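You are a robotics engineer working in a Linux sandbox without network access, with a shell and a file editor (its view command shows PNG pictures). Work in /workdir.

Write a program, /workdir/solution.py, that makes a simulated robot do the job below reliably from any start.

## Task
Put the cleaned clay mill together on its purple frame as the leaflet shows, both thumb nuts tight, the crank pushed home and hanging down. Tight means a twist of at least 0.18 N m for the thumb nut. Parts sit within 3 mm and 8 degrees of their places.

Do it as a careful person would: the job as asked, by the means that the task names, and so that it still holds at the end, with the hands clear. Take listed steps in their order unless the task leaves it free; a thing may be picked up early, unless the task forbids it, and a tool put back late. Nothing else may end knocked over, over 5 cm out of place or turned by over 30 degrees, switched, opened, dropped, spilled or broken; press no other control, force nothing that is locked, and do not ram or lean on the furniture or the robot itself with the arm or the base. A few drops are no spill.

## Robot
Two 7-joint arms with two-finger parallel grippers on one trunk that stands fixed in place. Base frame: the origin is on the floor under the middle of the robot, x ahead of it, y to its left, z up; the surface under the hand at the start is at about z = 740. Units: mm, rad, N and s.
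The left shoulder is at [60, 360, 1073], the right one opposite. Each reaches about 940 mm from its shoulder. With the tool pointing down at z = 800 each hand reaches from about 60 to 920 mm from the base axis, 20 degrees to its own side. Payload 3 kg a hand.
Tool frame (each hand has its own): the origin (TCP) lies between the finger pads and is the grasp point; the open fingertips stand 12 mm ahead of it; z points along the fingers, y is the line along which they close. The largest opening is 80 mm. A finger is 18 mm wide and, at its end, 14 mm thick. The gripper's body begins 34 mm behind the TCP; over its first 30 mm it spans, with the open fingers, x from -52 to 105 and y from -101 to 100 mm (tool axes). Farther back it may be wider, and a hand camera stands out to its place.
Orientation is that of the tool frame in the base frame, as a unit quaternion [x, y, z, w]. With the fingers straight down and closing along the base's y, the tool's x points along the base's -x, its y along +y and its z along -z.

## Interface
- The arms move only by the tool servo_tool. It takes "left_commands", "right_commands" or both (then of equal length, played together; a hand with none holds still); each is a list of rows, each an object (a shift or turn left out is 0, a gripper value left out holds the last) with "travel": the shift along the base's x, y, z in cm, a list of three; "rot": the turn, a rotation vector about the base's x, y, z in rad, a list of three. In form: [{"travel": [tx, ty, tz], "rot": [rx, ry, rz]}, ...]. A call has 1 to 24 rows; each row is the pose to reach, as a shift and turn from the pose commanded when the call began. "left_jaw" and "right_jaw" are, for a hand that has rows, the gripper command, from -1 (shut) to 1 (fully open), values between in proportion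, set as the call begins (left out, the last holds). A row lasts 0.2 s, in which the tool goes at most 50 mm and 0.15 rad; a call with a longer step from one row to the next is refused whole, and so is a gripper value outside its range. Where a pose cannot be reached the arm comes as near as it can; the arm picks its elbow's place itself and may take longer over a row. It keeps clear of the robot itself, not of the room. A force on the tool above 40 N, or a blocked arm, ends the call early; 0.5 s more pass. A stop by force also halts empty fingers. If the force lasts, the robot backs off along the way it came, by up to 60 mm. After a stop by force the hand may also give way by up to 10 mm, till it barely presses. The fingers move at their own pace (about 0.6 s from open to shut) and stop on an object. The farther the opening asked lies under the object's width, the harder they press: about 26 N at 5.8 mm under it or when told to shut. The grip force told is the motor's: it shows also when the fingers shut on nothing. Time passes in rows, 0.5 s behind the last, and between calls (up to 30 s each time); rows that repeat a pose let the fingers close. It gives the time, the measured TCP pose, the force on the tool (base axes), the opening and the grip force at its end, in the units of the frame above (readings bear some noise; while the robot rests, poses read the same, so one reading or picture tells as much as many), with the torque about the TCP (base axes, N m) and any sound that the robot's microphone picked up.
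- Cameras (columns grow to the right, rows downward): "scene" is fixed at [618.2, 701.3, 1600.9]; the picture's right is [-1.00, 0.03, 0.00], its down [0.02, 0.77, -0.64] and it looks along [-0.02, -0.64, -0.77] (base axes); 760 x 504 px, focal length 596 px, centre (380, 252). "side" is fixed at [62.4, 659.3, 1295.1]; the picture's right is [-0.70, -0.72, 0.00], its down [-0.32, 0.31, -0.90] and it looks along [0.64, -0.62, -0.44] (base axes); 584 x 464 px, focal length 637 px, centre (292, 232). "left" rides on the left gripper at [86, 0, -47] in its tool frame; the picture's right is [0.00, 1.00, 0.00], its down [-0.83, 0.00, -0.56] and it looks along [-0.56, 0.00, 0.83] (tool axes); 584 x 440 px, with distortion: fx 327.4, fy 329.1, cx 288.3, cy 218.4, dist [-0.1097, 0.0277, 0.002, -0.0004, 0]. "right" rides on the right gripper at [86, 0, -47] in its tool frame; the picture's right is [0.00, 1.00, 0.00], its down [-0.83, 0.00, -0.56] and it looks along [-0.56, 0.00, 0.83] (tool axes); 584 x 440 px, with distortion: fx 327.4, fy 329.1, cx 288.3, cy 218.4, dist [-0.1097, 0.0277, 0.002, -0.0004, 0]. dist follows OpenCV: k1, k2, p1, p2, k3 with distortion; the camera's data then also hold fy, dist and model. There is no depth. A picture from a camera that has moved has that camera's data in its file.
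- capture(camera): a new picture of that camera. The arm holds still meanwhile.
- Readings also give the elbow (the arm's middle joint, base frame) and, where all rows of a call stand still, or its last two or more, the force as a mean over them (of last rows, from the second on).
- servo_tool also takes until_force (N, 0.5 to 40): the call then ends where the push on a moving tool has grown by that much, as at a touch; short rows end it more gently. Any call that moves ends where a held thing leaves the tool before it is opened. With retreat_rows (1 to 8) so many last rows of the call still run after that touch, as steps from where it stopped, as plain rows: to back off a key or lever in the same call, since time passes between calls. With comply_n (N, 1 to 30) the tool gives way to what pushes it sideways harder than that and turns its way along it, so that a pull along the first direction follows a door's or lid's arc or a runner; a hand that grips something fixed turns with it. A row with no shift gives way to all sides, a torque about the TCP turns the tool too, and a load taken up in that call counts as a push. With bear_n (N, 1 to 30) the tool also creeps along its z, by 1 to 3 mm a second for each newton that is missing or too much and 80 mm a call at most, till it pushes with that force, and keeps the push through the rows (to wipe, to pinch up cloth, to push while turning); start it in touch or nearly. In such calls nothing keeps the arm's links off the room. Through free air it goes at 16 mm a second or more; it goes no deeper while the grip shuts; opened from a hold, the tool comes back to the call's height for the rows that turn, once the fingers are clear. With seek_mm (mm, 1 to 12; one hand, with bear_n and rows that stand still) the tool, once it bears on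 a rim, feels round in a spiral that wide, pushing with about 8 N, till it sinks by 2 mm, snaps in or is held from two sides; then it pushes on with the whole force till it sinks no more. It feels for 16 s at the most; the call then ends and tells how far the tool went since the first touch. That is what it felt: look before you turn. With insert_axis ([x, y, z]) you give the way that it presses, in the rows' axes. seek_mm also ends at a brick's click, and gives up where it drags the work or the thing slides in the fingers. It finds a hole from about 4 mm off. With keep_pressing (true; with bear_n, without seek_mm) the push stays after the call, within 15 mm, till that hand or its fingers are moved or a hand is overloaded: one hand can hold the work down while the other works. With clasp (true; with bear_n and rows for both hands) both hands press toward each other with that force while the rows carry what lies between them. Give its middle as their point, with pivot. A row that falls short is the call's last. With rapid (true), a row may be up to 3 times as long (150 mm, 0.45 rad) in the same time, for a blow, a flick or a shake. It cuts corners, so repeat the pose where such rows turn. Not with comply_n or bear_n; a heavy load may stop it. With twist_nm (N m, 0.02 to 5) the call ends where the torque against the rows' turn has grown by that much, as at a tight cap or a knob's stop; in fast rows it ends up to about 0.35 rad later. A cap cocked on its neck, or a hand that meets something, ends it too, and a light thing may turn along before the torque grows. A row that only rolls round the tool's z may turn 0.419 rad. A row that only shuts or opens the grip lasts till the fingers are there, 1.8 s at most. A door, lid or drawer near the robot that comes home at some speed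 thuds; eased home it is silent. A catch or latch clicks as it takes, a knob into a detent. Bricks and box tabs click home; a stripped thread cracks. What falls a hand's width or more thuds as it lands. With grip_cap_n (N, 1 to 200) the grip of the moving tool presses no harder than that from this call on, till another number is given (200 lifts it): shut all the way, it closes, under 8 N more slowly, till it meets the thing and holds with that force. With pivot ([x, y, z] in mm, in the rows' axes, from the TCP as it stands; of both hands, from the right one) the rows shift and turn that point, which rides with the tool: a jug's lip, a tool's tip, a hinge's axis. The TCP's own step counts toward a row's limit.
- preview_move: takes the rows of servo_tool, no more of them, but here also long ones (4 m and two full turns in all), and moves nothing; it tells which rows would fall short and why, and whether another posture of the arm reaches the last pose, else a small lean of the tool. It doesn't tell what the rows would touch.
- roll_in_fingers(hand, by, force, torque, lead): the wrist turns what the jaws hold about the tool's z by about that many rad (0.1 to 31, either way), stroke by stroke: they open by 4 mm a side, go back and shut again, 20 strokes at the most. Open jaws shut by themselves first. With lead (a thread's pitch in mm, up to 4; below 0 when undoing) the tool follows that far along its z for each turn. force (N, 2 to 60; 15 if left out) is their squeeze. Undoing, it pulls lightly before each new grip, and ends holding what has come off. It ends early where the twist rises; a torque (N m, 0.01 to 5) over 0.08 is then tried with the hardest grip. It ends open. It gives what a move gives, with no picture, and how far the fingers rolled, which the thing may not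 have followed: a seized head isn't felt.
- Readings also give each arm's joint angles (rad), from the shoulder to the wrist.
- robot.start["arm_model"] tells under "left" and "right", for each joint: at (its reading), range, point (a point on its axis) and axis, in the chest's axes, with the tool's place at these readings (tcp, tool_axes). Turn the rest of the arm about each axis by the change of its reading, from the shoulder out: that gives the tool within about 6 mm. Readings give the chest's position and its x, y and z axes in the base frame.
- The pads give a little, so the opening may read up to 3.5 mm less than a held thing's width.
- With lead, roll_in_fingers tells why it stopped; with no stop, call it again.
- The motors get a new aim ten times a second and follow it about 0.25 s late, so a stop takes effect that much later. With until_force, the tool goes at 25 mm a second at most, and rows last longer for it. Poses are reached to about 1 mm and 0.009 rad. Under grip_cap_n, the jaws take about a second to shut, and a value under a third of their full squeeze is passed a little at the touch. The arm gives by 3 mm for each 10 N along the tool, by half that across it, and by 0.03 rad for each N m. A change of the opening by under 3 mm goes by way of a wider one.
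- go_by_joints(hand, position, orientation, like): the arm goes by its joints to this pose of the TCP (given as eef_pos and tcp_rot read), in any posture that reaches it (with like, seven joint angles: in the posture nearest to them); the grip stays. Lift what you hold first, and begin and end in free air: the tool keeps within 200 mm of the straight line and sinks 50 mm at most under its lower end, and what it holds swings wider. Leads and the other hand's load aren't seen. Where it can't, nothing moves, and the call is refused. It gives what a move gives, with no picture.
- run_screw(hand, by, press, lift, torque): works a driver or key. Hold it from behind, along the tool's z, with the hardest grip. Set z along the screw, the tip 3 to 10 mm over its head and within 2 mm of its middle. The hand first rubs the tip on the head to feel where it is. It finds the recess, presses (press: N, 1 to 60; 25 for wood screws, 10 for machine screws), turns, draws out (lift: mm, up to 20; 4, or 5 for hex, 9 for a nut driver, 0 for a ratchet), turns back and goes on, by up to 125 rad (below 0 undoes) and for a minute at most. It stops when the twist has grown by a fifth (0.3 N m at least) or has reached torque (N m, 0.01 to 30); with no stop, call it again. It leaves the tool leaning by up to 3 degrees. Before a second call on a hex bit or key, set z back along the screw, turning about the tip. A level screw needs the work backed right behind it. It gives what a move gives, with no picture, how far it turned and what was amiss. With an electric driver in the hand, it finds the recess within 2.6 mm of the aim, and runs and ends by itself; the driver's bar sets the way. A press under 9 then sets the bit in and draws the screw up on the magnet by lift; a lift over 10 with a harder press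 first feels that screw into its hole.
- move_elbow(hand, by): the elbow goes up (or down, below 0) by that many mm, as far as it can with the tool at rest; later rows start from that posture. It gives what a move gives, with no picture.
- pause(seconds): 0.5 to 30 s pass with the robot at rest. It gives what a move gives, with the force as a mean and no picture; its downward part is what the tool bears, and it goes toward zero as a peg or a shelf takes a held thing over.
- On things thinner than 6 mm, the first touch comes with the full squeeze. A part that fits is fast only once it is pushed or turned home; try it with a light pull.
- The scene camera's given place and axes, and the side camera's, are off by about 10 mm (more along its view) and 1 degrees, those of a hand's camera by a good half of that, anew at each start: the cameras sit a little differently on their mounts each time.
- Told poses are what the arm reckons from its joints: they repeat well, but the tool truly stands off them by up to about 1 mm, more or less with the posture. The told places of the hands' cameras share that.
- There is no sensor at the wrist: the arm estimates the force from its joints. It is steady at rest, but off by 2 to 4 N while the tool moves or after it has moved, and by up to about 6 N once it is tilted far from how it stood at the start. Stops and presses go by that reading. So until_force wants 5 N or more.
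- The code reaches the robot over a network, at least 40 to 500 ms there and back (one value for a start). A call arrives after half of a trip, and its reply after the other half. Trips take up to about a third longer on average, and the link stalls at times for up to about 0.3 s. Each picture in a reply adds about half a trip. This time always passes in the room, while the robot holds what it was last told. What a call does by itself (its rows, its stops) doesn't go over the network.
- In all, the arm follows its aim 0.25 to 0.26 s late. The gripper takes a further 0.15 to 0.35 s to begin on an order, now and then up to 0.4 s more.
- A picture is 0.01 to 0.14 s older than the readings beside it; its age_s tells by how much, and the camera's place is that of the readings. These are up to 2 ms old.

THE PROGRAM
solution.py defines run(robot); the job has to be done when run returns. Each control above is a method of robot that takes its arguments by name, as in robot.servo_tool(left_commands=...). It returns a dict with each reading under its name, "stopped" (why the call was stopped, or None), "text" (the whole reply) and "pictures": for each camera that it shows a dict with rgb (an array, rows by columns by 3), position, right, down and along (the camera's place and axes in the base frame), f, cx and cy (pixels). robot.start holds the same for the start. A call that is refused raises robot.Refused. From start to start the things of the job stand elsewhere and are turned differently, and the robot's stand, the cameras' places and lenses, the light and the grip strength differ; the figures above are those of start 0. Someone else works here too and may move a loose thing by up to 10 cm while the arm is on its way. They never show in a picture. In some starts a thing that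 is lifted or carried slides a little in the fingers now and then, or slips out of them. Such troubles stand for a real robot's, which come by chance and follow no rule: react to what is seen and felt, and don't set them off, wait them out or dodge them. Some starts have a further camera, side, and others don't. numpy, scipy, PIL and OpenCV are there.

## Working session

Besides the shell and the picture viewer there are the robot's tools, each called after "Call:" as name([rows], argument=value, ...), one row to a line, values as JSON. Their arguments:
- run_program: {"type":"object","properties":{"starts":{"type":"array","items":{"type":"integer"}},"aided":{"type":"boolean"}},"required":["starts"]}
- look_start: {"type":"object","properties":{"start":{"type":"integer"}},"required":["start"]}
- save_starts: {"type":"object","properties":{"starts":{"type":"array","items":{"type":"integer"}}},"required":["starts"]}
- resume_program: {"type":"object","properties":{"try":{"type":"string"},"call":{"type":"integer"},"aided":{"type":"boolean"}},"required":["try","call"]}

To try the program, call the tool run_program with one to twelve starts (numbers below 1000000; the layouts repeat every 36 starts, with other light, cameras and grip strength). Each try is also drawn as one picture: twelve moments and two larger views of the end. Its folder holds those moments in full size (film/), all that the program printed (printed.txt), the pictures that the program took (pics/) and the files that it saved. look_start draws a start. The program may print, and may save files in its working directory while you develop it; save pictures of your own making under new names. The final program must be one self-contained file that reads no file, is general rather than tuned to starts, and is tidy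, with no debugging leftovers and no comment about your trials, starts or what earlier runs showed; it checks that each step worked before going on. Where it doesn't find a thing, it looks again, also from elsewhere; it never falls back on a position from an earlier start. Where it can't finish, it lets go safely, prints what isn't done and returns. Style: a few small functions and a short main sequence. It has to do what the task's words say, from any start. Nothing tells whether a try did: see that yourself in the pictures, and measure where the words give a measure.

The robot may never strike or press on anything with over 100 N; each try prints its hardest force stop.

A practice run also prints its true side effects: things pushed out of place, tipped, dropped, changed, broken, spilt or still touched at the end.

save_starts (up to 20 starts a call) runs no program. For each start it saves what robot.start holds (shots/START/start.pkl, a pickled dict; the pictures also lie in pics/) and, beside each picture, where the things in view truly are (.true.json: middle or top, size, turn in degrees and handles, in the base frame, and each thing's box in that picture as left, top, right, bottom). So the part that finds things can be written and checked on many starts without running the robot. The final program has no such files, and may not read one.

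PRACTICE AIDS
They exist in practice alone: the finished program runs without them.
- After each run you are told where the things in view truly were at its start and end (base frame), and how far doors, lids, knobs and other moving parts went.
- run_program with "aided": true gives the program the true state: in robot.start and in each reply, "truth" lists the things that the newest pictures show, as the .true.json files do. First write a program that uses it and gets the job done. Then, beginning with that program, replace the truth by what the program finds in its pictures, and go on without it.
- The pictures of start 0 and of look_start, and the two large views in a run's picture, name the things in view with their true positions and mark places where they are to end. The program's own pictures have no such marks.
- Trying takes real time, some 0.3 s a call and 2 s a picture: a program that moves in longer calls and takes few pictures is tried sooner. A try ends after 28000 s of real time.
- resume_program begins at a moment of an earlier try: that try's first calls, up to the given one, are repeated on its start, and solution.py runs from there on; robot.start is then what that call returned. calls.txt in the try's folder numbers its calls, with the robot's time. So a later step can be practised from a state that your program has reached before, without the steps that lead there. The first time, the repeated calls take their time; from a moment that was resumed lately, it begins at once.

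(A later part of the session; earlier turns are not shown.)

```bash
cd /workdir && cat src/d_arm.py src/e_workplace.py
```

```text
# ---------------------------------------------------------------- the arms

DOWN = turn(Y, 180)
ROW_TIME = 0.2
PAD = 3.6
HAND = [([box(17, 94, (-102, -34)), box(17, 101, (-96, -42)), box(22, 60, (-102, -55)), box(22, 92, (-104, -72)),
          box(25, 80, (-104, -80)), box(31, 31, (-108, -85)), box(5, (-103, -45), (-125, -85)),
          box((-52, -20), 17, (-81, -44))], np.eye(4)),
        ([box(12, (-5, 18), (-28, -3)), box(6, (18, 75), (-22, -2))], CAMERA_IN_TOOL),
        ([box((0, 90), 29, (-130, -100))], turn(Z, 45)),
        *(([box(41, 17, (-150, -104)), box(17, 41, (-150, -104))], turn(Z, angle)) for angle in (0, 45))]


class Trouble(Exception):
    """A step did not work."""


def hand_pose(point, yaw=0.0, pitch=0.0, roll=0.0):
    """Fingers down, the camera looking towards yaw; pitch swings the fingers that way, roll to its left."""
    return shift(*point) @ turn(Z, yaw) @ turn(X, roll) @ turn(Y, -pitch) @ DOWN


def looking(point, distance, yaw, dip):
    """The tool pose whose camera looks at the point from that far, dip degrees below level."""
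    eye = hand_pose((0, 0, 0), yaw, 55.8 - dip) @ CAMERA_IN_TOOL
    eye[:3, 3] = point - distance * eye[:3, 2]
    return eye @ inverse(CAMERA_IN_TOOL)


class Arm:
    """One arm with its hand and camera. readings is shared by both arms.

    aim is the pose last commanded, frame the mill's pose as this arm has it, held the pose of the part in the tool's axes.
    misses counts how often that part has failed to go in since it was taken.
    So that a mishap does not simply repeat itself, it shuns the balked poses, and chance sways its choices by unrest.
    """

    def __init__(self, robot, name, readings):
        self.robot, self.name, self.readings = robot, name, readings
        self.inward = 1 if name == "right" else -1
        self.model = {key: np.array(value) for key, value in readings["arm_model"][name].items()}
        self.chest = shift(*readings["chest position"])
        self.chest[:3, :3] = np.transpose(readings["chest axes"])
        self.mount, self.bias = np.eye(4), np.zeros(6)
        self.aim = self.tool
        self.frame, self.balked, self.unrest, self.misses = None, [], 0, 0
        self.part = self.grip = self.held = None

    @property
    def tool(self):
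        pose = shift(*self.readings[self.name + "_eef_pos"])
        pose[:3, :3] = Rotation.from_quat(self.readings[self.name + "_tcp_rot"]).as_matrix()
        return pose

    @property
    def angles(self):
        return self.readings[self.name + "_joint angles"]

    @property
    def contorted(self):
        """Whether the shoulder or the wrist has flipped over."""
        return abs(self.angles[2]) > 1.2 or abs(self.angles[4]) > 2

    @property
    def opening(self):
        return self.readings[self.name + "_opening"]

    @property
    def torque(self):
        """About the vertical."""
        return self.readings[self.name + "_wrist_torque"][2]

    @property
    def empty(self):
        return self.opening < 1.2

    @property
    def loads(self):
        return [(self.part.kind.shape, self.held)] if self.part else []

    def skin(self, tool, opening=None):
        """Points on the hand and wrist at a tool pose."""
        wrist = Shape(fingers(opening or self.opening), [(-150 * Z, -250 * Z, 52)])
        return apply(tool, np.vstack([wrist.skin] + [apply(pose, Shape(boxes, pitch=99).skin) for boxes, pose in HAND]))

    def look(self):
        return View(self, self.robot.capture(camera=self.name)["pictures"][self.name])

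    def call(self, control, **options):
        try:
            self.readings.update(control(**options))
        except self.robot.Refused as refusal:
            raise Trouble(f"the {self.name} arm refused to move: {refusal}") from None
        self.aim = self.tool
        return self.readings

    def servo(self, poses, opening=None, **options):
        """Plays one call's worth of poses; returns why it ended early, or None."""
        options[self.name + "_commands"] = [{"travel": (travel / 10).tolist(), "rot": rot.tolist()}
                                            for travel, rot in (gap(self.aim, pose) for pose in poses)]
        if opening is not None:
            options[self.name + "_jaw"] = float(np.clip(opening / 40 - 1, -1, 1))
        reply = self.call(self.robot.servo_tool, **options)
        short = "out of reach" in reply["text"] or self.distance(poses[-1]) > 9
        stopped = reply["stopped"] or ("out of reach" if short else None)
        self.aim = self.tool if stopped else poses[-1]
        return stopped

    def roll(self, **options):
        """Turns what the fingers hold, stroke by stroke; returns why that ended, or None."""
        return self.call(self.robot.roll_in_fingers, hand=self.name, **options)["stopped"]

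    def rise(self, most=np.inf):
        """Lifts the hand towards a height that clears everything; returns why it was stopped, or None."""
        goal = shift(z=np.clip(TABLE + 240 - self.aim[2, 3], 0, most)) @ self.aim
        return self.move(goal) and self.move(goal)

    def unwind(self):
        """Goes by the joints into the arm's usual posture, high above its own side of the table."""
        stand = hand_pose((590, -380 * self.inward, TABLE + 340), 40 * self.inward)
        if not self.rise():
            self.move(stand)
        with suppress(Trouble):
            self.call(self.robot.go_by_joints, hand=self.name, like=self.postures([stand])[0][0].tolist(),
                      position=stand[:3, 3].tolist(), orientation=Rotation.from_matrix(stand[:3, :3]).as_quat().tolist())

    def straighten(self):
        """Restores the usual posture, in which the arm knows best where its hand is."""
        if self.contorted:
            self.unwind()
        elif abs(self.angles[2]) > 0.4:
            with suppress(Trouble):
                self.call(self.robot.move_elbow, hand=self.name, by=100)

    def set_jaws(self, opening, **options):
        self.servo([self.aim] * 5, opening, **options)

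    def distance(self, pose):
        return np.linalg.norm(pose[:3, 3] - self.tool[:3, 3])

    def heading(self, pose):
        """Splits an orientation into a yaw, within what the wrist can turn, and a lean."""
        sideways = np.cross(-Z, pose[:3, 2])
        lean = unit(sideways) * np.arctan2(np.linalg.norm(sideways), -pose[2, 2])
        ahead = twist([0, 0, 0, *-lean])[:3, :3] @ -pose[:3, 0]
        middle = 70 * self.inward
        return (np.degrees(np.arctan2(ahead[1], ahead[0])) - middle + 180) % 360 - 180 + middle, lean

    def line(self, start, end, speed=200.0):
        """Poses, a row apart, along the straight way between two poses.

        From one strong lean to another the hand goes by way of upright, which keeps the wrist from flipping over.
        """
        (yaw0, lean0), (yaw1, lean1) = self.heading(start), self.heading(end)
        travel = end[:3, 3] - start[:3, 3]
        halfway = (lean0 + lean1) / 2 * (np.linalg.norm([lean0, lean1, (lean1 - lean0) / 1.5], axis=1).min() < 0.35)
        leans = np.array([lean0, lean1]) - halfway
        swing = np.radians(abs(yaw1 - yaw0)) + 2 * np.linalg.norm(leans, axis=1).max()
        count = int(max(np.linalg.norm(travel) / (speed * ROW_TIME), swing / 0.13)) + 1
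        return [twist([*(start[:3, 3] + t * travel), *(halfway + abs(2 * t - 1) * leans[round(t)])])
                @ turn(Z, yaw0 + t * (yaw1 - yaw0)) @ DOWN for t in np.arange(1, count + 1) / count]

    def follow(self, path, **options):
        """Moves through the poses; returns why it was stopped, or None."""
        for first in range(0, len(path), 23):
            poses = path[first:first + 23]
            stopped = self.servo(poses + poses[-1:], **options)
            if stopped:
                return stopped
        return None

    def move(self, *goals, speed=200.0, opening=None):
        """Moves straight from goal to goal through free air, where the readings also correct the aim."""
        path = [pose for start, end in zip((self.aim, *goals), goals) for pose in (*self.line(start, end, speed), end)]
        stopped = self.follow(path[:-1], opening=opening)
        self.aim = between(self.aim, self.tool, 0.25 if self.distance(self.aim) < 2.5 else 1)
        return stopped

    def feel(self, goal, force=8.0, speed=25.0):
        """Moves gently till the goal, or till a touch that a second try bears out; returns how much of the way is left."""
        if self.follow(self.line(self.aim, goal, speed), until_force=force) and self.distance(goal) > 2:
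            self.follow(self.line(self.aim, goal, 12), until_force=force + 2)
        return self.distance(goal)

    def joints_at(self, angles):
        """For many postures at once: the tool poses, and a point on and the direction of each joint's axis."""
        chain = np.tile(self.chest, (len(angles), 1, 1))
        points, axes = [], []
        for point, axis, change in zip(self.model["point"], unit(self.model["axis"]), (angles - self.model["at"]).T):
            points.append(chain[:, :3, :3] @ point + chain[:, :3, 3])
            axes.append(chain[:, :3, :3] @ axis)
            link = np.tile(np.eye(4), (len(angles), 1, 1))
            link[:, :3, :3] = Rotation.from_rotvec(np.outer(change, axis)).as_matrix()
            link[:, :3, 3] = point - link[:, :3, :3] @ point
            chain = chain @ link
        tool = shift(*self.model["tcp"])
        tool[:3, :3] = self.model["tool_axes"].T
        return chain @ tool, np.stack(points, 1), np.stack(axes, 1)

    def postures(self, goals):
        """Joint angles for many tool poses, and how far each stays from a limit (rad) or, below zero, falls short (m)."""
        goals = np.asarray(goals)
        low, high = self.model["range"].T.copy()
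        low[3:6], high[4] = (0.55, -1.7, -0.45), 1.7
        home = self.model["at"]
        angles = np.tile(home, (len(goals), 1))
        angles[:, 6] += np.radians([self.heading(goal)[0] for goal in goals]) * np.sign(self.model["axis"][6, 2])
        for _ in range(18):
            tools, points, axes = self.joints_at(angles)
            errors = np.c_[(goals[:, :3, 3] - tools[:, :3, 3]) / 400,
                           Rotation.from_matrix(goals[:, :3, :3] @ tools[:, :3, :3].swapaxes(1, 2)).as_rotvec()]
            slopes = np.dstack([np.cross(axes, tools[:, None, :3, 3] - points) / 400, axes])
            steps = slopes @ np.linalg.solve(slopes.swapaxes(1, 2) @ slopes + 3e-4 * np.eye(6), errors[..., None])
            steps = steps[..., 0] / np.maximum(abs(steps).max(1) / 0.35, 1)
            angles = np.clip(angles + steps, low, high)
        spare, short = np.minimum(angles - low, high - angles).min(1), 0.4 * abs(errors).max(1)
        return angles, np.where(short < 0.0012, spare, -np.minimum(short, 1))

    def room(self, poses, openings, cloud, loads=()):
        """For each tool pose: the distance of the arm and its loads from a cloud of points, and from its joints' limits.

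        Both are below zero where the pose is out of reach, the first also where the hand would be in the table.
        """
        angles, spare = self.postures(poses)
        _, joints, axes = self.joints_at(angles)
        room, openings = np.full(len(poses), -30.0), np.broadcast_to(openings, len(poses))
        for i in np.flatnonzero(spare > -0.03):
            pieces = [(fingers(openings[i]), np.eye(4), 0), *((boxes, pose, 1.5) for boxes, pose in HAND)]
            if min(lowest(boxes, poses[i] @ pose) - 2 * margin for boxes, pose, margin in pieces[:4]) < TABLE:
                continue
            points = apply(inverse(poses[i]), cloud)
            near = points[(abs(points + 55 * Z) < (140, 130, 110)).all(1)]
            elbow, wrist, across = joints[i, 3], joints[i, 5], axes[i, 5]
            forearm = [wrist + 28 * across, wrist - 75 * across, (wrist + elbow) / 2 - 20 * across, elbow]
            links = [(*apply(poses[i], [-160 * Z, -235 * Z]), 52), *zip(forearm, forearm[1:], (63, 63, 80))]
            tall = cloud[cloud[:, 2] > min(min(a[2], b[2]) - radius for a, b, radius in links) - 25]
            room[i] = min([distance_to_boxes(apply(inverse(pose), near), boxes).min(initial=25) - margin
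                           for boxes, pose, margin in pieces]
                          + [distance_to_boxes(apply(inverse(pose), points), shape.bounds).min() for shape, pose in loads]
                          + [distance_to_line(tall, a, b).min(initial=200) - radius for a, b, radius in links])
        return np.where(spare < 0, np.maximum(np.minimum(room, 0) + 300 * spare - 14, -30), room), spare


# ---------------------------------------------------------------- what is where

# A lie is a way of resting; it is searched for by a colour cue at some heights, and has to score the least.
Lie = namedtuple("Lie", "pose cue heights yaws least")
Kind = namedtuple("Kind", "name shape colour count symmetries lies")
FLIPS = [np.eye(4), turn(X, 180), turn(Y, 180), turn(Z, 180)]
HALF_TURN, FULL_TURN = range(-90, 90, 3), range(0, 360, 6)
KINDS = (
    Kind("tray", TRAY, "yellow", 1, FLIPS, [Lie(shift(z=9), "yellow", (9,), HALF_TURN, 0.5)]),
    Kind("cover", COVER, "purple", 2, FLIPS,
         [Lie(shift(z=5), "purple", (6,), HALF_TURN, 0.5), Lie(shift(z=11) @ turn(X, 90), "purple", (16,), HALF_TURN, 0.5)]),
    Kind("roller", ROLLER, "grey", 2, [turn(Y, angle) @ end for angle in range(0, 360, 2) for end in FLIPS[::3]],
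         [Lie(shift(z=height), "grey", (height + 4,), HALF_TURN, 0.55) for height in (22.3, 12.4)]),
    Kind("crank", CRANK, "grey", 1, FLIPS[:1],
         [Lie(shift(z=8.8) @ turn(Y, angle), "grey", (10,), FULL_TURN, 0.55) for angle in (90, -90)]),
    Kind("scraper", SCRAPER, "grey", 2, FLIPS,
         [*(Lie(shift(z=height), "bright line", (height + 22.5,), range(-90, 90, 2), 0.45) for height in (30.5, 22.5)),
          *(Lie(shift(z=height) @ turn(Y, -90), "grey", (height + 2,), HALF_TURN, 0.55) for height in (2, 22))]),
    Kind("nut", NUT, "black", 2, [turn(Z, angle) for angle in range(0, 360, 2)],
         [*(Lie(shift(z=8) @ flip, "black", (10,), [0], 0.5) for flip in FLIPS[:2]),
          Lie(shift(z=13.3) @ turn(Y, -90), "black", (14,), range(0, 360, 20), 0.5)]))
# A seat's pose is in the frame's axes; the hand brings the part to within release mm of it.
Seat = namedtuple("Seat", "name pose release")
SEATS = [Seat("tray", shift(z=15), 0),
         Seat("roller", shift(13.5, 0, AXLE), 0.5), Seat("roller", shift(-13.5, 0, AXLE), 7),
         *(Seat("scraper", shift(x, 0, 82.6), 13) for x in (41.85, -41.85)),
         *(Seat("cover", shift(0, y, 110.6), 0) for y in (STUD_Y, -STUD_Y)),
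         *(Seat("nut", shift(0, y, 123.6), 5.5) for y in (STUD_Y, -STUD_Y)),
         Seat("crank", shift(-13.5, -98.8, AXLE), 0)]
PARKED = {side: hand_pose((400, -470 * side, 1050), 40 * side) for side in (-1, 1)}
CLEARANCE = 15.0
FINE = [(reach, None) for reach in (8, 5, 3, 2)]
COARSE = [(14, None), *FINE]
WIDE = [(22, None), *COARSE]
SNUG = (1, 1, 1, 0.7, 0.7, 0.7)


class Part:
    """pose is None while the part is in a hand or lost; seen is where it last was."""

    def __init__(self, kind, pose=None):
        self.kind, self.pose, self.seated = kind, pose, False
        self.seen = np.array([650, 0, TABLE])

    def lose(self, near, why="is lost"):
        self.pose, self.seen = None, near[:3, 3]
        return Trouble(f"the {self.kind.name} {why}")


class Workplace:
    """The two arms and all that is known of the things round them.

    background holds the first views and the things known in them: whatever else they show is hardly a part.
    """

    def __init__(self, robot):
        readings = dict(robot.start)
        self.arms = [Arm(robot, name, readings) for name in ("left", "right")]
        self.first_views = [View(arm, readings["pictures"][arm.name]) for arm in self.arms]
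        self.parts = [Part(kind) for kind in KINDS for _ in range(kind.count)]
        self.frame = shift(z=TABLE)
        self.fixed, self.background = [], ([], [])
        self.clutter = np.zeros((0, 3))

    def other(self, arm):
        return self.arms[arm is self.arms[0]]

    @property
    def holder(self):
        return next((arm for arm in self.arms if arm.part), None)

    def loose(self, *names):
        return [part for part in self.parts if part.kind.name in names and not part.seated]

    def open_seats(self, name):
        return [seat for seat in SEATS if seat.name == name][-len(self.loose(name)):]

    def things(self, but=None):
        """(shape, pose) of everything known other than the frame, what is in a hand, and one part."""
        return self.fixed + [(part.kind.shape, part.pose) for part in self.parts
                             if part is not but and part.pose is not None]

    def screens(self, but=None):
        return [(FRAME, self.frame)] + [(shape, pose) for shape, pose in self.things(but) if shape is not REST]

    def cloud(self, but=None):
        return np.vstack([self.clutter] + [apply(pose, shape.skin)
                                           for shape, pose in [(FRAME_BULK, self.frame), *self.things(but)]])

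    def waypoints(self, arm, goal):
        """Poses that a way may lead through, each with the end (0 or 1) that it lies straight above or in front of."""
        ends, front = (arm.aim, goal), -150 * self.frame[:3, 0]
        steps = [rise * Z for rise in (0, 20, 45, 80, 130, 190)] + [front] * bool(arm.part)
        points = [(shift(*step) @ end, index) for step in steps for index, end in enumerate(ends)]
        abreast = apply(inverse(self.frame), goal[:3, 3])[1]
        for x, y, level in itertools.product((-150, 0, 135), (-195, abreast, 195), ends) if arm.part else ():
            points.append((shift(*apply(self.frame, (x, y, level[2, 3] - TABLE)) - goal[:3, 3]) @ goal, None))
        return zip(*points)

    def route(self, arm, goal, opening, cloud):
        """The corners of the cheapest way that clears everything. A load is best kept low and over the open table."""
        poses, owners = self.waypoints(arm, goal)
        rooms, spots = arm.room(poses, opening, cloud, arm.loads)[0], np.array(poses)[:, :3, 3]
        ahead, things = np.linalg.norm(spots - spots[1], axis=1), cKDTree(cloud[:, :2])

        def effort(a, b):
            leg = along(spots[a], spots[b], 20)
            exposure = np.mean(((leg[:, 2] - TABLE) / 45) ** 2 + 12 * (things.query(leg[:, :2])[0] < 45))
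            return (np.linalg.norm(spots[b] - spots[a]) + 10) * (1 + exposure * bool(arm.part)) + ahead[b] - ahead[a]

        def squeeze(a, b):
            needed = min(CLEARANCE, rooms[owners[a]] - 1.5) if owners[a] == owners[b] is not None else CLEARANCE
            leg = [poses[a], *arm.line(poses[a], poses[b], 90)]
            return 1e4 * np.maximum(needed - arm.room(leg, opening, cloud, arm.loads)[0], 0).sum()

        heap, done = [(0, True, (0,))], {*np.flatnonzero(rooms[2:] < 0) + 2}
        while 1 not in done:
            cost, checked, way = heapq.heappop(heap)
            if way[-1] not in done and not checked:
                heapq.heappush(heap, (cost + squeeze(*way[-2:]), True, way))
            elif way[-1] not in done:
                done.add(way[-1])
                for onward in {*range(len(poses))} - done:
                    heapq.heappush(heap, (cost + effort(way[-1], onward), False, (*way, onward)))
        return [poses[index] for index in way[1:]], rooms[1] < CLEARANCE

    def travel(self, arm, goal, opening=None):
        """Takes a hand to a pose, the last stretch slowly if it is tight. The other arm, if empty, makes way first."""
        other, cloud = self.other(arm), self.cloud()
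        if other.part:
            cloud = np.vstack([cloud, other.skin(other.tool), apply(other.tool @ other.held, other.part.kind.shape.skin)])
        elif goal is not PARKED[arm.inward]:
            self.park(other)
        if not arm.part:
            arm.straighten()
        corners, tight = self.route(arm, goal, max(arm.opening, opening or 0), cloud)
        stopped = arm.move(*corners[:len(corners) - tight], speed=130 if arm.part else 200, opening=opening)
        stopped = stopped or tight and arm.move(goal, speed=70, opening=opening)
        if stopped:
            raise Trouble(f"the {arm.name} arm was stopped on its way: {stopped}")

    def park(self, arm):
        if arm.distance(PARKED[arm.inward]) > 20:
            self.travel(arm, PARKED[arm.inward])

    def supported(self, shape, pose):
        """Whether a thing could lie like that: on the table or on a known thing, and neither in one nor in the clutter."""
        skin = apply(pose, shape.skin)
        gaps = [distance_to_boxes(apply(inverse(where), skin), other.bounds).min() for other, where in self.screens()]
        low = skin[:, 2].min() - TABLE
        return (min(low, *gaps[:2]) > -6 and min(low - 20, *gaps) < 6
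                and np.mean(cKDTree(self.clutter).query(skin)[0] < 12) < 0.4)

    def find(self, part, views, anyhow=False):
        """Looks for a part in some views: in its lies and, if need be, on the mill and anyhow round where it last was."""
        kind, screens, guesses = part.kind, self.screens(part), []
        for lie in kind.lies if anyhow else kind.lies[:1]:
            guesses += [(0.08 if lie is kind.lies[0] else 0.05, pose, (5, 5, 0.05, 0.01, 0.01, 4), FINE[1:])
                        for pose, score in search(views, kind.shape, *lie[:4], screens, 3) if score > lie.least]
        if anyhow:
            guesses += [(0, pose, (5, 5, 5, 8, 8, 8), FINE)
                        for pose in rummage(views, kind.shape, kind.colour, part.seen, screens)]
            guesses += [(0, self.frame @ pose, (8, 8, 8, 5, 20, 8), WIDE) for pose in across_mill(kind.shape)]
            guesses += [(0, self.frame @ seat.pose, SNUG, FINE[1:]) for seat in self.open_seats(kind.name)]
        best, (first_views, known) = 0.3, self.background
        for bonus, *guess in guesses:
            pose, support = refine(views, kind.shape, *guess, screens)
            rating = (support + bonus) * filled(views, kind.shape, pose, kind.colour, screens)
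            if rating > best:
                rating -= 0.3 * ramp(filled(first_views, kind.shape, pose, kind.colour, known), 0.4, 0.6)
            if rating > best and self.supported(kind.shape, pose):
                part.pose = max((pose @ same for same in kind.symmetries), key=lambda one: one[2, :3] ** 3 @ (1.1, 1, 1.2))
                best = rating
        return best

    def confirm(self, part, view, spread=(3, 3, 0.05, 0.01, 0.01, 2)):
        """Corrects a loose part's pose by a close view, if that shows it, and makes sure that it is still there."""
        shape, colour, screens = part.kind.shape, part.kind.colour, self.screens(part)
        if view.sees(apply(part.pose, shape.skin), screens).mean() > 0.15:
            part.pose, support = refine([view], shape, part.pose, spread, COARSE, screens)
            if support < 0.25 or support + filled([view], shape, part.pose, colour, screens, 1) < 0.8:
                raise part.lose(part.pose, "is no longer where it was")

    def look_at_mill(self, arm):
        """A view, corrected so that the frame is exactly where it shows."""
        view = arm.look()
        screens = self.things() + [(shape, one.tool @ pose) for one in self.arms for shape, pose in one.loads]
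        fits = [refine([view], FRAME, arm.frame, (0.7, 0.7, 0.3, 0.03, 0.03, 0.3), stages, screens,
                       about=arm.frame @ shift(z=CHEEK_TOP)) for stages in (FINE[1:], WIDE)]
        view.correction = self.frame @ inverse(max(fits, key=lambda one: one[1])[0])
        return view


def told_bias(views):
    """How far a camera's told place is from agreeing with the tool's: a little in base axes, the rest in its own."""
    slopes = np.vstack([np.c_[np.eye(3), view.told[:3, :3]] for view in views] + [np.diag([0.4, 0.4, 0.7, 0.2, 0.2, 0.04])])
    return np.linalg.lstsq(slopes, np.concatenate([view.offset for view in views] + [np.zeros(6)]), rcond=None)[0]


def calibrate(arm, views, frame):
    """Finds how the hand camera sits on its mount and where this arm has the frame."""
    told = {view: view.tool @ CAMERA_IN_TOOL for view in views}
    stages = [(CHEEKS, reach, "purple") for reach in (30, 15, 6)]
    stages += [(FRAME, reach, None) for reach in (5, 4, 3, 2, 2, 1.5)]
    x, support = fit(views, lambda x, view: inverse(told[view] @ twist(x[:6])) @ frame @ twist(x[6:]),
                     [6, 6, 10, 0.015, 0.015, 0.015, 20, 20, 0.2, 0.0005, 0.0005, 0.1], stages)
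    if support < 0.45:
        raise Trouble("the frame does not show clearly")
    arm.mount, arm.frame = twist(x[:6]), frame @ twist(x[6:])


def look_from(arm, poses):
    views = []
    for pose in poses:
        if arm.move(pose):
            raise Trouble(f"the {arm.name} arm was stopped while looking round")
        views.append(arm.look())
    return views


def overview(arm):
    """Two poses, high above everything, from which an arm sees its half of the table."""
    return [looking((x, -y * arm.inward, TABLE + 350), 0, 0, dip) for x, y, dip in ((400, 220, 80), (560, 240, 68))]


def survey(place):
    """Finds the frame, calibrates the hand cameras on it, and finds the leaflet, the parts and the clutter."""
    views = list(place.first_views)
    for arm in place.arms:
        views += look_from(arm, [*overview(arm), PARKED[arm.inward]])
    (frame, _), = search(views, CHEEKS, np.eye(4), "purple", (15, 55, 95), range(-90, 90, 5))
    wide = list(views)
    for arm in place.arms:
        close = look_from(arm, [looking(apply(frame, 85 * Z), distance, yaw * arm.inward, dip)
                                for yaw, dip, distance in ((10, 55, 225), (90, 50, 245), (160, 80, 230))])
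        arm.bias = told_bias([view for view in wide + close if view.arm is arm])
        calibrate(arm, close, frame)
        views += close + look_from(arm, [looking((760, -330 * arm.inward, TABLE + 330), 0, 90 * arm.inward, 88),
                                         PARKED[arm.inward]])
    place.frame = place.arms[1].frame
    (leaflet, _), = search(wide, LEAFLET, LEAFLET_LEAN, "not wood", (0,), range(-20, 21, 4), place.screens())
    leaflet, _ = refine(wide, LEAFLET, leaflet, (30, 30, 1, 0.01, 0.1, 6), [(20, "not wood"), *FINE], place.screens())
    place.fixed = [(LEAFLET_BULK, leaflet)]
    for part in place.parts:
        place.find(part, views)
    if all(part.pose is not None for part in place.parts):
        place.background = wide, place.screens()
    drying = [part.pose for part in place.loose("roller", "scraper") if part.pose is not None]
    if drying:
        along_rest = drying[-1][:3, 1]
        yaw = np.degrees(np.arctan2(-along_rest[0], along_rest[1]))
        place.fixed.append((REST, shift(*np.mean(drying, axis=0)[:2, 3], TABLE) @ turn(Z, yaw)))
    place.clutter = clutter(views, [(FRAME_BULK, place.frame), *place.things()])


def look_round(place, point):
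    """Views of a place on the table from several sides, taken high above it by the nearer arm."""
    arm, views = place.arms[int(point[1] < 0)], []
    for yaw in (-45, 15, 80, 145):
        stands = [looking((*point[:2], TABLE + 30), 300 / np.sin(np.radians(dip)), yaw * arm.inward, dip)
                  for dip in (58, 48, 70, 82)]
        room, spare = arm.room(stands, 80, place.cloud())
        for i in np.flatnonzero((room > 20) & (spare > 0.15))[:1]:
            place.travel(arm, stands[i], 80)
            views.append(arm.look())
    return views


def locate(place, part):
    """Looks for a lost part: round where it was last seen, then all over the table."""
    views = look_round(place, part.seen)
    if len(views) > 1:
        place.find(part, views, anyhow=True)
    if part.pose is not None:
        return
    for arm, index in itertools.product(place.arms, (0, 1)):
        place.travel(arm, overview(arm)[index], 80)
        views.append(arm.look())
    place.find(part, views, anyhow=True)
    if part.pose is None:
        raise part.lose(place.frame, "is nowhere to be seen")
```

```bash
cd /workdir && cat src/f_grips.py src/g_handling.py
```

```text
# ---------------------------------------------------------------- choosing grips

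HOVER = 55.0
IMPOSSIBLE = 50.0


class Grip:
    """A tool pose on a part, with the pads at a point or slid ahead of it.

    Fingers that come down askew turn the part as they shut: pose is the grip before that, hold after.
    A leaning hand dips no deeper than an upright one, unless it has to hold a round part by its middle.
    """

    def __init__(self, point, width, yaw, numbers, limits, axes=np.eye(4), centred=False, plumb=False, extra=0):
        self.remake = lambda change: Grip(point, width, yaw, np.clip(numbers + change, *limits), limits,
                                          axes, centred, plumb, extra)
        pitch, roll, slide, skew = numbers
        sin, cos = (wave(np.radians(np.abs([pitch, roll, skew]))) for wave in (np.sin, np.cos))
        self.width, self.opening = width, (width + 11 + 10 * sin[2]) / cos[2]
        lift = 0 if centred else 9 * sin[0] + (self.opening / 2 + 14.5) * sin[1] - 8.4 * (1 - cos[0] * cos[1])
        self.pose, self.hold = (axes @ shift(*point) @ turn(Z, heading) @ hand_pose((slide, 0, lift), 0, pitch, lean)
                                @ shift(z=-PAD) for heading, lean in ((yaw + skew, roll), (yaw, roll * centred)))
        self.back = Z if plumb else -self.pose[:3, 2]
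        self.cost = np.abs(numbers) @ (1 / 40, 1 / 30, 1 / 60, 1 / 9) + extra

    def off(self, distance):
        """The tool's pose so far back on its way in."""
        return shift(*distance * self.back) @ self.pose


def grips(point, width, yaws, pitches=(0,), rolls=(0,), slides=(0,), skews=(0,), **manner):
    table = np.array(list(itertools.product(pitches, rolls, slides, skews)))
    return [Grip(point, width, yaw, row, (table.min(0), table.max(0)), **manner) for yaw in yaws for row in table]


# fitting: grips to put a part in with. fetching: grips that only move it. laid: how to set it down for a fitting grip.
# turns: its ways of sitting, with their costs. It goes in against the way out, starting entry mm off its seat.
# tipped: how to set it down, if it was found on its side, so that it settles the right way up.
Method = namedtuple("Method", "fitting fetching laid turns out entry tipped", defaults=[[]])
ALONG, ACROSS, ANY_WAY = (90, -90), (0, 180), range(0, 360, 30)
LEANS = (0, 7, -7, 15, -15, -25, -35, -48)
EITHER_END = [(turn(Z, yaw), 0) for yaw in ACROSS]
X_UP, X_DOWN, Y_UP, Z_DOWN = turn(Y, 90), turn(Y, -90), turn(X, -90), turn(Y, 180)
CRANK_SIDES = ((-1, X_DOWN), (1, X_UP))
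METHODS = {
    "tray": Method(
        [grip for plumb in (False, True) for grip in grips((0, 0, 8), 58, ALONG, (-26,), (0,), (-16,), plumb=plumb)],
        grips((0, 0, 3), 58, ALONG, LEANS, slides=(0, -55, 55))
        + grips((0, 0, 8), 58, ALONG, (-22, -28), (0,), (-8, -22), plumb=True)
        + [grip for end in (-71, 71) for grip in grips((0, end, 2), 2.5, ACROSS, LEANS, (0, -15, 15), (0, -13, 13))],
        [shift(z=9)], EITHER_END, Z, 40),
    "roller": Method(
        grips((0, 0, 0), 25, ALONG, rolls=(0, -5, 5, -10, 10, -15, 15), slides=(-4,), centred=True),
        grips((0, 0, 0), 25, ALONG, (0, -15), (0, -15, 15, -35, 35), (0, -15, 15, -30, 30), centred=True),
        [shift(z=12.4) @ turn(Y, roll) for roll in (0, -15, 15, -35, 35)],
        [(turn(Y, roll) @ end, abs(roll) / 80) for roll in range(-65, 66, 5) for end, _ in EITHER_END], Z, 24),
    "scraper": Method(
        grips((0, 0, 14), 4, ALONG, (0, -15, -30), slides=(0, -15, 15)),
        grips((0, 0, 7.4), 45, ALONG, (0, -15, -30), slides=(-72, -45, -20, 20, 45, 72), axes=X_UP)
        + grips((0, 0, 17), 4, ALONG, (0, -20, 20), slides=(-60, -45, 45, 60)),
        [shift(z=22.5)], EITHER_END, Z, 48),
    "cover": Method(
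        grips((0, 0, 5.2), 22, ACROSS, LEANS[:7], slides=(0, -20, 20)),
        grips((0, 0, 5.2), 22, ACROSS, LEANS, (0, -4, 4), (0, -25, 25, -46, 46))
        + [grip for x in (-30, 0, 30)
           for grip in grips((x, 0, 5.2), 22, ACROSS, (0, -18, 18, -32, -46), skews=(-40, -28, -15, 15, 28, 40))]
        + grips((0, 0, 6), 10, ACROSS, LEANS, slides=(0, -40, 40), axes=Y_UP),
        [shift(z=5)], EITHER_END, Z, 22, [shift(z=16.5) @ turn(X, 90 + lean) for lean in (-32, 32)]),
    "nut": Method(
        grips((0, 0, 3), 27, ANY_WAY),
        grips((0, 0, 2.5), 27, range(0, 360, 15), LEANS, (0, -8, 8))
        + [grip for leans, extra in ((LEANS[-1:], 0), (LEANS[:-1], 12))
           for grip in grips((0, 0, 2.5), 27, ANY_WAY, leans, axes=Z_DOWN, extra=extra)
           + grips((-2.5, 0, 0), 27, ACROSS, leans, axes=X_UP, centred=True, extra=extra)],
        [shift(z=8)], [(turn(Z, yaw), 0) for yaw in ANY_WAY], Z, 13, [shift(z=10.5) @ turn(Y, -17)]),
    "crank": Method(
        [grip for side, axes in CRANK_SIDES for grip in grips((60 * side, -41, 1.5), 17, (90,), (20,), axes=axes)],
        [grip for side, axes in CRANK_SIDES for grip in grips((60 * side, -34, 1.5), 17, ALONG, LEANS, axes=axes)
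         + grips((30 * side, -9.5, 3), 6.5, ACROSS, LEANS, axes=axes)],
        [shift(z=8.8) @ inverse(axes) for _, axes in CRANK_SIDES], [(axes, 0) for _, axes in CRANK_SIDES], -Y, 27)}


def strain(arm, moves, openings, cloud):
    """How tight a fit each move, given as a few tool poses, is for the arm."""
    moves, openings = np.asarray(moves), np.broadcast_to(openings, len(moves))
    total = 1e4 * (moves[:, 0, 2, 2] > 0.3)
    for tools in moves.swapaxes(0, 1):
        left = np.flatnonzero(total < IMPOSSIBLE + 20)
        if len(left):
            room, spare = arm.room(tools[left], openings[left], cloud)
            tight = 3 * np.exp(-room / 4) + 3 * np.exp(-spare / 0.2) + IMPOSSIBLE * ((room < 0.2) | (spare < 0.01))
            total[left] = np.maximum(total[left], tight)
    for pose in arm.balked:
        total += 30 * np.exp(-abs((moves[:, 0] - pose) * (60, 60, 60, 1)).max((1, 2)) / 12)
    return total + arm.unrest * RANDOM.random(len(total))


def cost_to_pick(arm, options, pose, cloud):
    moves = [[pose @ grip.off(back) for back in (0, 20, HOVER)] + [shift(z=30) @ pose @ grip.pose] for grip in options]
    return strain(arm, moves, [grip.opening for grip in options], cloud) + [grip.cost for grip in options]


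def best_grip(arm, options, pose, cloud):
    """The easiest of some grips and its cost; where all are hard, small changes of the best ones are tried too."""
    options, costs = list(options), cost_to_pick(arm, options, pose, cloud)
    for scale in (3, 3, 2, 2, 1, 1, 0.5):
        if 2.5 < costs.min() < 2000:
            options += [options[i].remake(scale * RANDOM.normal(0, (2, 1, 4, 3))) for i in np.repeat(costs.argsort()[:10], 6)]
            costs = np.r_[costs, cost_to_pick(arm, options[len(costs):], pose, cloud)]
    return options[costs.argmin()], costs.min()


def best_turn(arm, hold, opening, seat, cloud):
    """The easiest of the ways in which a part, held like that, may sit in its seat, and its cost."""
    method = METHODS[seat.name]
    moves = [[arm.frame @ shift(*off * method.out) @ seat.pose @ turned @ hold for off in (seat.release, method.entry)]
             for turned, _ in method.turns]
    costs = strain(arm, moves, opening, cloud) + [cost for _, cost in method.turns]
    return seat.pose @ method.turns[costs.argmin()][0], costs.min()


def plan_fitting(place, parts, seat):
    """The part, arm and grip that fill a seat most easily, or None if no part can go straight in."""
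    method, plans = METHODS[seat.name], []
    for part, arm in itertools.product(parts, place.arms):
        costs, cloud = cost_to_pick(arm, method.fitting, part.pose, place.cloud()), place.cloud(part)
        carry = np.linalg.norm((place.frame @ seat.pose - part.pose)[:3, 3]) / 400
        order = [(costs[i] + carry, method.fitting[i]) for i in costs.argsort() if costs[i] < IMPOSSIBLE]
        totals = ((cost + best_turn(arm, grip.hold, grip.width + 4, seat, cloud)[1], part, arm, grip)
                  for cost, grip in order)
        plans += itertools.islice((plan for plan in totals if plan[0] < IMPOSSIBLE), 4)
    return min(plans, key=lambda plan: plan[0])[1:] if plans else None


def upright_grips(part):
    """Grips from above on a part that does not lie flat on the table, across whatever of it comes between the fingers."""
    level, options = shift(*-part.pose[:3, 3]) @ part.pose, []
    if abs(level[2, :3]).max() > 0.98 and part.pose[2, 3] < TABLE + 35:
        return []
    for yaw, height in itertools.product(range(0, 360, 15), (1, 6, 10)):
        x, y, z = apply(turn(Z, -yaw) @ level, part.kind.shape.skin).T
        across = y[(abs(x) < 9) & (z > height - 8)]
        if len(across) and np.ptp(across) < 50 and z.max() > height:
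            options += grips(apply(turn(Z, yaw), (0, (across.min() + across.max()) / 2, height)), np.ptp(across), (yaw,),
                             (0, -20), axes=inverse(level), extra=3 + height / 2 + np.ptp(y) / 5)
    return options


def plan_fetching(place, parts):
    """The part, arm and grip with which one of the parts is most easily picked up at all, or None."""
    method, cloud = METHODS[parts[0].kind.name], place.cloud()
    *plan, cost = min(((part, arm, *best_grip(arm, method.fetching + method.fitting + upright_grips(part), part.pose, cloud))
                       for part, arm in itertools.product(parts, place.arms)), key=lambda plan: plan[3])
    return plan if cost < IMPOSSIBLE else None


def best_touch(arm, ridge, way, cloud):
    """How a fingertip on a part's ridge best draws it along a way: the tool pose, the opening, how far, and the cost."""
    limits = np.array([(0, -200, -55, -30, 0, 0.2), (1, 200, 45, 30, 80, 1)])

    def tool(spot, yaw, pitch, roll, opening):
        return (hand_pose(ridge[0] + spot * (ridge[1] - ridge[0]), yaw, pitch, roll)
                @ shift(-9 * np.sign(pitch), (opening / 2 + 14) * np.sign(roll), -12))

    def costs_of(rows):
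        tools = np.array([tool(*row[:5]) for row in rows])
        moves = [[touch, touch @ shift(z=-HOVER), *(shift(*way * share * step / 3) @ touch for step in (3, 2, 1))]
                 for touch, share in zip(tools, rows[:, 5])]
        stubbing = ramp(tools[:, :3, 2] @ unit(way), 0.1, 0.5)
        return strain(arm, moves, rows[:, 4], cloud) + 15 * stubbing + abs(rows) @ (0, 0, 0.02, 0.03, 0.03, -5) + 5

    rows = limits[0] + np.ptp(limits, axis=0) * RANDOM.beta((0.4, 1, 1, 1, 0.4, 0.3), (0.4, 1, 1, 1, 0.4, 1), (2000, 6))
    rows, costs = descend(rows, costs_of, (0.06, 5, 3, 3, 10, 0.1), ((80, 3, 8), (25, 2, 12), (8, 1, 16)), limits)
    return tool(*rows[0, :5]), rows[0, 4], rows[0, 5] * way, costs[0]


def ways_out(place, part):
    """The straight ways along which a part can slide, those first that end where it is easiest to pick up."""
    skin, cloud = apply(part.pose, part.kind.shape.skin), place.cloud(part)
    others, options = cKDTree(cloud), METHODS[part.kind.name].fetching[::4]
    least, ways = min(others.query(skin)[0].min() - 1, 6), []
    for step in circle(0, Z, 10, 24)[0]:
        count = next((n for n in range(13) if others.query(skin + (n + 1) * step)[0].min() < least), 13)
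        ways += [count * step] * (count > 2)
    return sorted(ways, key=lambda way: min(cost_to_pick(arm, options, shift(*0.85 * way) @ part.pose, cloud).min()
                                            for arm in place.arms))


def plan_dragging(place, part):
    """The arm, its tool pose and opening, and the way with which a fingertip draws a part out of a tight spot, or None."""
    skin, cloud = apply(part.pose, part.kind.shape.skin), place.cloud(part) + 3 * Z
    top = skin[skin[:, 2] > skin[:, 2].max() - 1]
    lengthwise = np.linalg.svd(top - top.mean(0))[2][0]
    lengthwise *= max(np.ptp(top @ lengthwise) / 2 - 12, 0)
    ridge = top.mean(0) - lengthwise, top.mean(0) + lengthwise
    ways = ways_out(place, part)
    for way in 2 * ways[:1] + ways[:4]:
        *plan, cost = min(((arm, *best_touch(arm, ridge, way, cloud)) for arm in place.arms), key=lambda one: one[-1])
        if cost < IMPOSSIBLE:
            return plan
    return None


# ---------------------------------------------------------------- taking and putting

# How far a part may be expected to sit off its grip without having slid: mm and degrees, in the tool's axes.
GIVE = {"roller": (1, 0.6, 0.4, 0.3, 0.2, 0.5), "scraper": (1, 0.6, 2, 0.5, 2, 0.5), "crank": (1, 0.6, 1, 1, 0.5, 0.7)}


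def close_on(arm, part, grip):
    """Goes in from the hovering pose and shuts the fingers on a part. After balked tries, a shallower hold will do."""
    goal = part.pose @ grip.pose
    on_table = lowest(fingers(grip.opening), goal) < TABLE + 1.3
    arm.move(part.pose @ grip.off(HOVER - 10))
    short = arm.feel(shift(z=2.5 * on_table) @ goal)
    if short < min(2.5 + 3 * len(arm.balked), 9):
        if on_table:
            arm.follow(arm.line(arm.aim, shift(z=-3) @ goal, 6), until_force=8)
        if on_table or short > 2.5:
            arm.follow([shift(z=0.7) @ arm.tool])
        arm.set_jaws(0)
    if arm.empty or abs(arm.opening - grip.width) > 5:
        arm.balked.append(goal)
        arm.set_jaws(grip.opening)
        arm.move(part.pose @ grip.off(HOVER), speed=80)
        raise part.lose(part.pose, "was not between the fingers")
    arm.part, arm.grip, arm.held, arm.misses, part.pose = part, grip, inverse(grip.hold), 0, None


def take(place, part, arm, grip):
    """Picks a part up, after a last look at it."""
    place.travel(arm, part.pose @ grip.off(HOVER), grip.opening)
    place.confirm(part, arm.look())
    close_on(arm, part, grip)
    arm.move(shift(z=30) @ arm.aim, speed=40)
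    see_load(place, arm, [arm.look()])


def drag(place, part, arm, touch, opening, way):
    """Slides a part towards the open, under a fingertip."""
    place.travel(arm, touch @ shift(z=-HOVER), opening)
    arm.feel(shift(z=-2) @ touch, speed=15)
    pressing = shift(z=arm.tool[2, 3] - touch[2, 3] - 2.5) @ touch
    arm.follow([pressing, *arm.line(pressing, shift(*way) @ pressing, 25)], until_force=16)
    arm.move(arm.aim @ shift(z=-HOVER), speed=60)
    part.lose(shift(*way / 2) @ part.pose)


def get_at(place, parts):
    """Picks one of the parts up anyhow, or else drags it towards the open; returns whether either could be done."""
    plan = plan_fetching(place, parts)
    if plan:
        take(place, *plan)
        return True
    for part in parts:
        plan = plan_dragging(place, part)
        if plan:
            drag(place, part, *plan)
            return True
    return False


def see_load(place, arm, views):
    """Finds how the held part sits in the fingers, where it may have sunk or turned. The first view is the arm's own.

    A guess has to fit clearly better than the plain grip, and counts for less the fewer of its edges would show.
    """
    kind, tool, screens = arm.part.kind, views[0].tool, place.screens()
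    if arm.empty:
        raise Trouble(f"the {kind.name} slipped out of the fingers")
    pads = tool @ shift(z=PAD)
    guesses = [(tool @ inverse(arm.grip.hold), GIVE.get(kind.name, (1, 0.6, 2, 0.3, 0.3, 0.5)))]
    guesses += [(shift(z=-sunk) @ pivoted(tool @ arm.held, turn(Y, angle), pads), (2, 0.6, 4, 0.4, 5.4, 0.4))
                for sunk in (0, 6) for angle in (0, -8, 8, -20, 20)]
    poses, supports = zip(*(refine(views, kind.shape, *guess, COARSE, screens, pads) for guess in guesses))
    edges = np.array([sum(view.edges_in_sight(kind.shape, pose, screens) for view in views) for pose in poses]) + 1
    ratings = (np.square(supports) - 0.17 * np.sign(range(len(poses)))) * np.minimum(edges / edges[0], 1)
    arm.held = inverse(tool) @ poses[ratings.argmax()]


def let_go(arm, pose, play=7):
    """Opens the hand on a part that now has that pose, and draws back."""
    arm.set_jaws(max(arm.opening, arm.grip.width + play))
    arm.part.pose, arm.part = pose, None
    clear = arm.aim @ shift(z=-8)
    arm.move(clear, shift(z=45) @ clear, speed=60)


def free_spots(place, arm, lies):
    """Poses on the open table, in the lies and in reach of both hands, for the part that an arm holds; the easiest first."""
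    if not lies:
        return []
    cloud = place.cloud()
    needed = np.where(cloud[:, 2] > TABLE + 30, 130, np.linalg.norm(arm.part.kind.shape.skin, axis=1).max() + 30)
    spots = np.array(list(itertools.product(range(410, 640, 20), range(-240, 241, 20))))
    space = np.array([(np.linalg.norm(cloud[:, :2] - spot, axis=1) - needed).min() for spot in spots])
    spots = spots[np.argsort(np.linalg.norm(spots - (540, -80 * arm.inward), axis=1) / 10 - np.minimum(space, 10))[:3]]
    poses = [shift(*spot, TABLE) @ turn(Z, yaw) @ lie for spot in spots for yaw in ANY_WAY for lie in lies]
    tools = [pose @ inverse(arm.held) for pose in poses]
    costs = strain(arm, [[tool] for tool in tools], arm.grip.opening, cloud)
    costs += [abs(arm.heading(tool)[0] - 50 * arm.inward) / 200 for tool in tools]
    return [poses[i] for i in costs.argsort() if costs[i] < IMPOSSIBLE]


def lowered(arm, tool):
    """How the held part lies when a hand that is turned like that has brought it down to the table."""
    tool = shift(*-(tool @ arm.held)[:3, 3]) @ tool
    bottom = min(lowest(arm.part.kind.shape.bounds, tool @ arm.held), lowest(fingers(arm.grip.opening), tool))
    return shift(z=2 - bottom) @ tool @ arm.held


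def put_aside(place, arm):
    """Sets the held part down on the open table: ready for fitting if that can be, else as the hand has it."""
    part, kind, method = arm.part, arm.part.kind, METHODS[arm.part.kind.name]
    for lies in (method.laid, method.tipped, [lowered(arm, arm.aim)], [lowered(arm, DOWN)]):
        spots = free_spots(place, arm, lies)
        if spots:
            break
    else:
        raise Trouble(f"there is no room to set the {kind.name} down")
    ready, seat = spots[:36] if lies is method.laid else [], place.open_seats(kind.name)[0]
    spot = next((spot for spot in ready if plan_fitting(place, [Part(kind, spot)], seat)), spots[0])
    place.travel(arm, shift(z=30) @ spot @ inverse(arm.held))
    arm.feel(spot @ inverse(arm.held), speed=18)
    let_go(arm, spot, 10)
    if not ready:
        part.lose(spot)


def plan_handover(place, giver):
    """A pose low over the table for the held part and a fitting grip for the other hand there, or None."""
    taker, hand, cloud = place.other(giver), cKDTree(giver.skin(inverse(giver.held))), place.cloud() + 25 * Z
    apart = {grip: min(hand.query(taker.skin(grip.pose, grip.opening))[0].min(), 40)
             for grip in METHODS[giver.part.kind.name].fitting}
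    turns = np.array([twist([0, 0, 0, *rot]) for rot in Rotation.random(4000, random_state=0).as_rotvec()])
    for grip in sorted((grip for grip in apart if apart[grip] > 3), key=lambda grip: 12 * grip.cost - apart[grip]):
        holds = ((giver, inverse(giver.held), giver.opening), (taker, grip.pose, grip.opening))
        askew = -sum((turns @ hold)[:, :3, 2] @ (0.3, arm.inward, -0.8) for arm, hold, _ in holds)
        poses, costs = zip(*((shift(x, y, TABLE + z) @ turns[i], askew[i] + (z - x) / 100) for i in askew.argsort()[:60]
                             for x in (470, 520) for y in (-50, 50) for z in (110, 170, 240)))
        strains = sum(strain(arm, [[pose @ hold, pose @ hold @ shift(z=-2 * HOVER)] for pose in poses], opening, cloud)
                      for arm, hold, opening in holds)
        if strains.min() < IMPOSSIBLE:
            return poses[np.argmin(strains + costs)], grip
    return None


def hand_over(place, giver, meeting, grip):
    """Passes the held part to the other hand, which takes it from another side."""
    taker, part = place.other(giver), giver.part
    place.travel(giver, meeting @ inverse(giver.held))
    place.travel(taker, meeting @ grip.off(2 * HOVER), grip.opening)
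    see_load(place, giver, [giver.look(), taker.look()])
    stopped = giver.move(meeting @ inverse(giver.held), speed=60)
    if stopped or taker.feel(meeting @ grip.off(HOVER)) > 3 or giver.empty:
        raise Trouble(f"the hands could not meet to pass the {part.kind.name}")
    part.pose = giver.tool @ giver.held
    place.confirm(part, taker.look(), (3, 3, 3, 2, 2, 2))
    close_on(taker, part, grip)
    giver.set_jaws(giver.grip.opening)
    giver.part = None
    giver.move(giver.aim @ shift(z=-2 * HOVER), speed=100)
    see_load(place, taker, [taker.look()])


def get_hold(place, seat):
    """Gets a loose part into a hand in such a way that it can go into a seat. Returns the arm and how it will sit."""
    method = METHODS[seat.name]
    for _ in range(8):
        arm = place.holder
        if arm is None:
            parts = found(place, seat.name)
            plan = plan_fitting(place, parts, seat)
            if plan:
                take(place, *plan)
            elif not get_at(place, parts):
                raise parts[0].lose(parts[0].pose, "lies where no hand can get at it")
            continue
        sitting, cost = best_turn(arm, inverse(arm.held), arm.grip.width + 2, seat, place.cloud())
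        if arm.grip in method.fitting and cost < IMPOSSIBLE + 5 and arm.misses < 3:
            return arm, sitting
        awkward = seat.name != "tray" and not free_spots(place, arm, method.laid + method.tipped)
        handover = awkward and plan_handover(place, arm)
        if handover:
            hand_over(place, arm, *handover)
        else:
            put_aside(place, arm)
    raise Trouble(f"the {seat.name} could not be taken in a fitting way")


def found(place, *names):
    """The parts of some kinds that lie about, after looking for those that are lost."""
    parts = [part for part in place.loose(*names) if all(part is not arm.part for arm in place.arms)]
    for part in parts:
        if part.pose is None:
            locate(place, part)
    return parts
```

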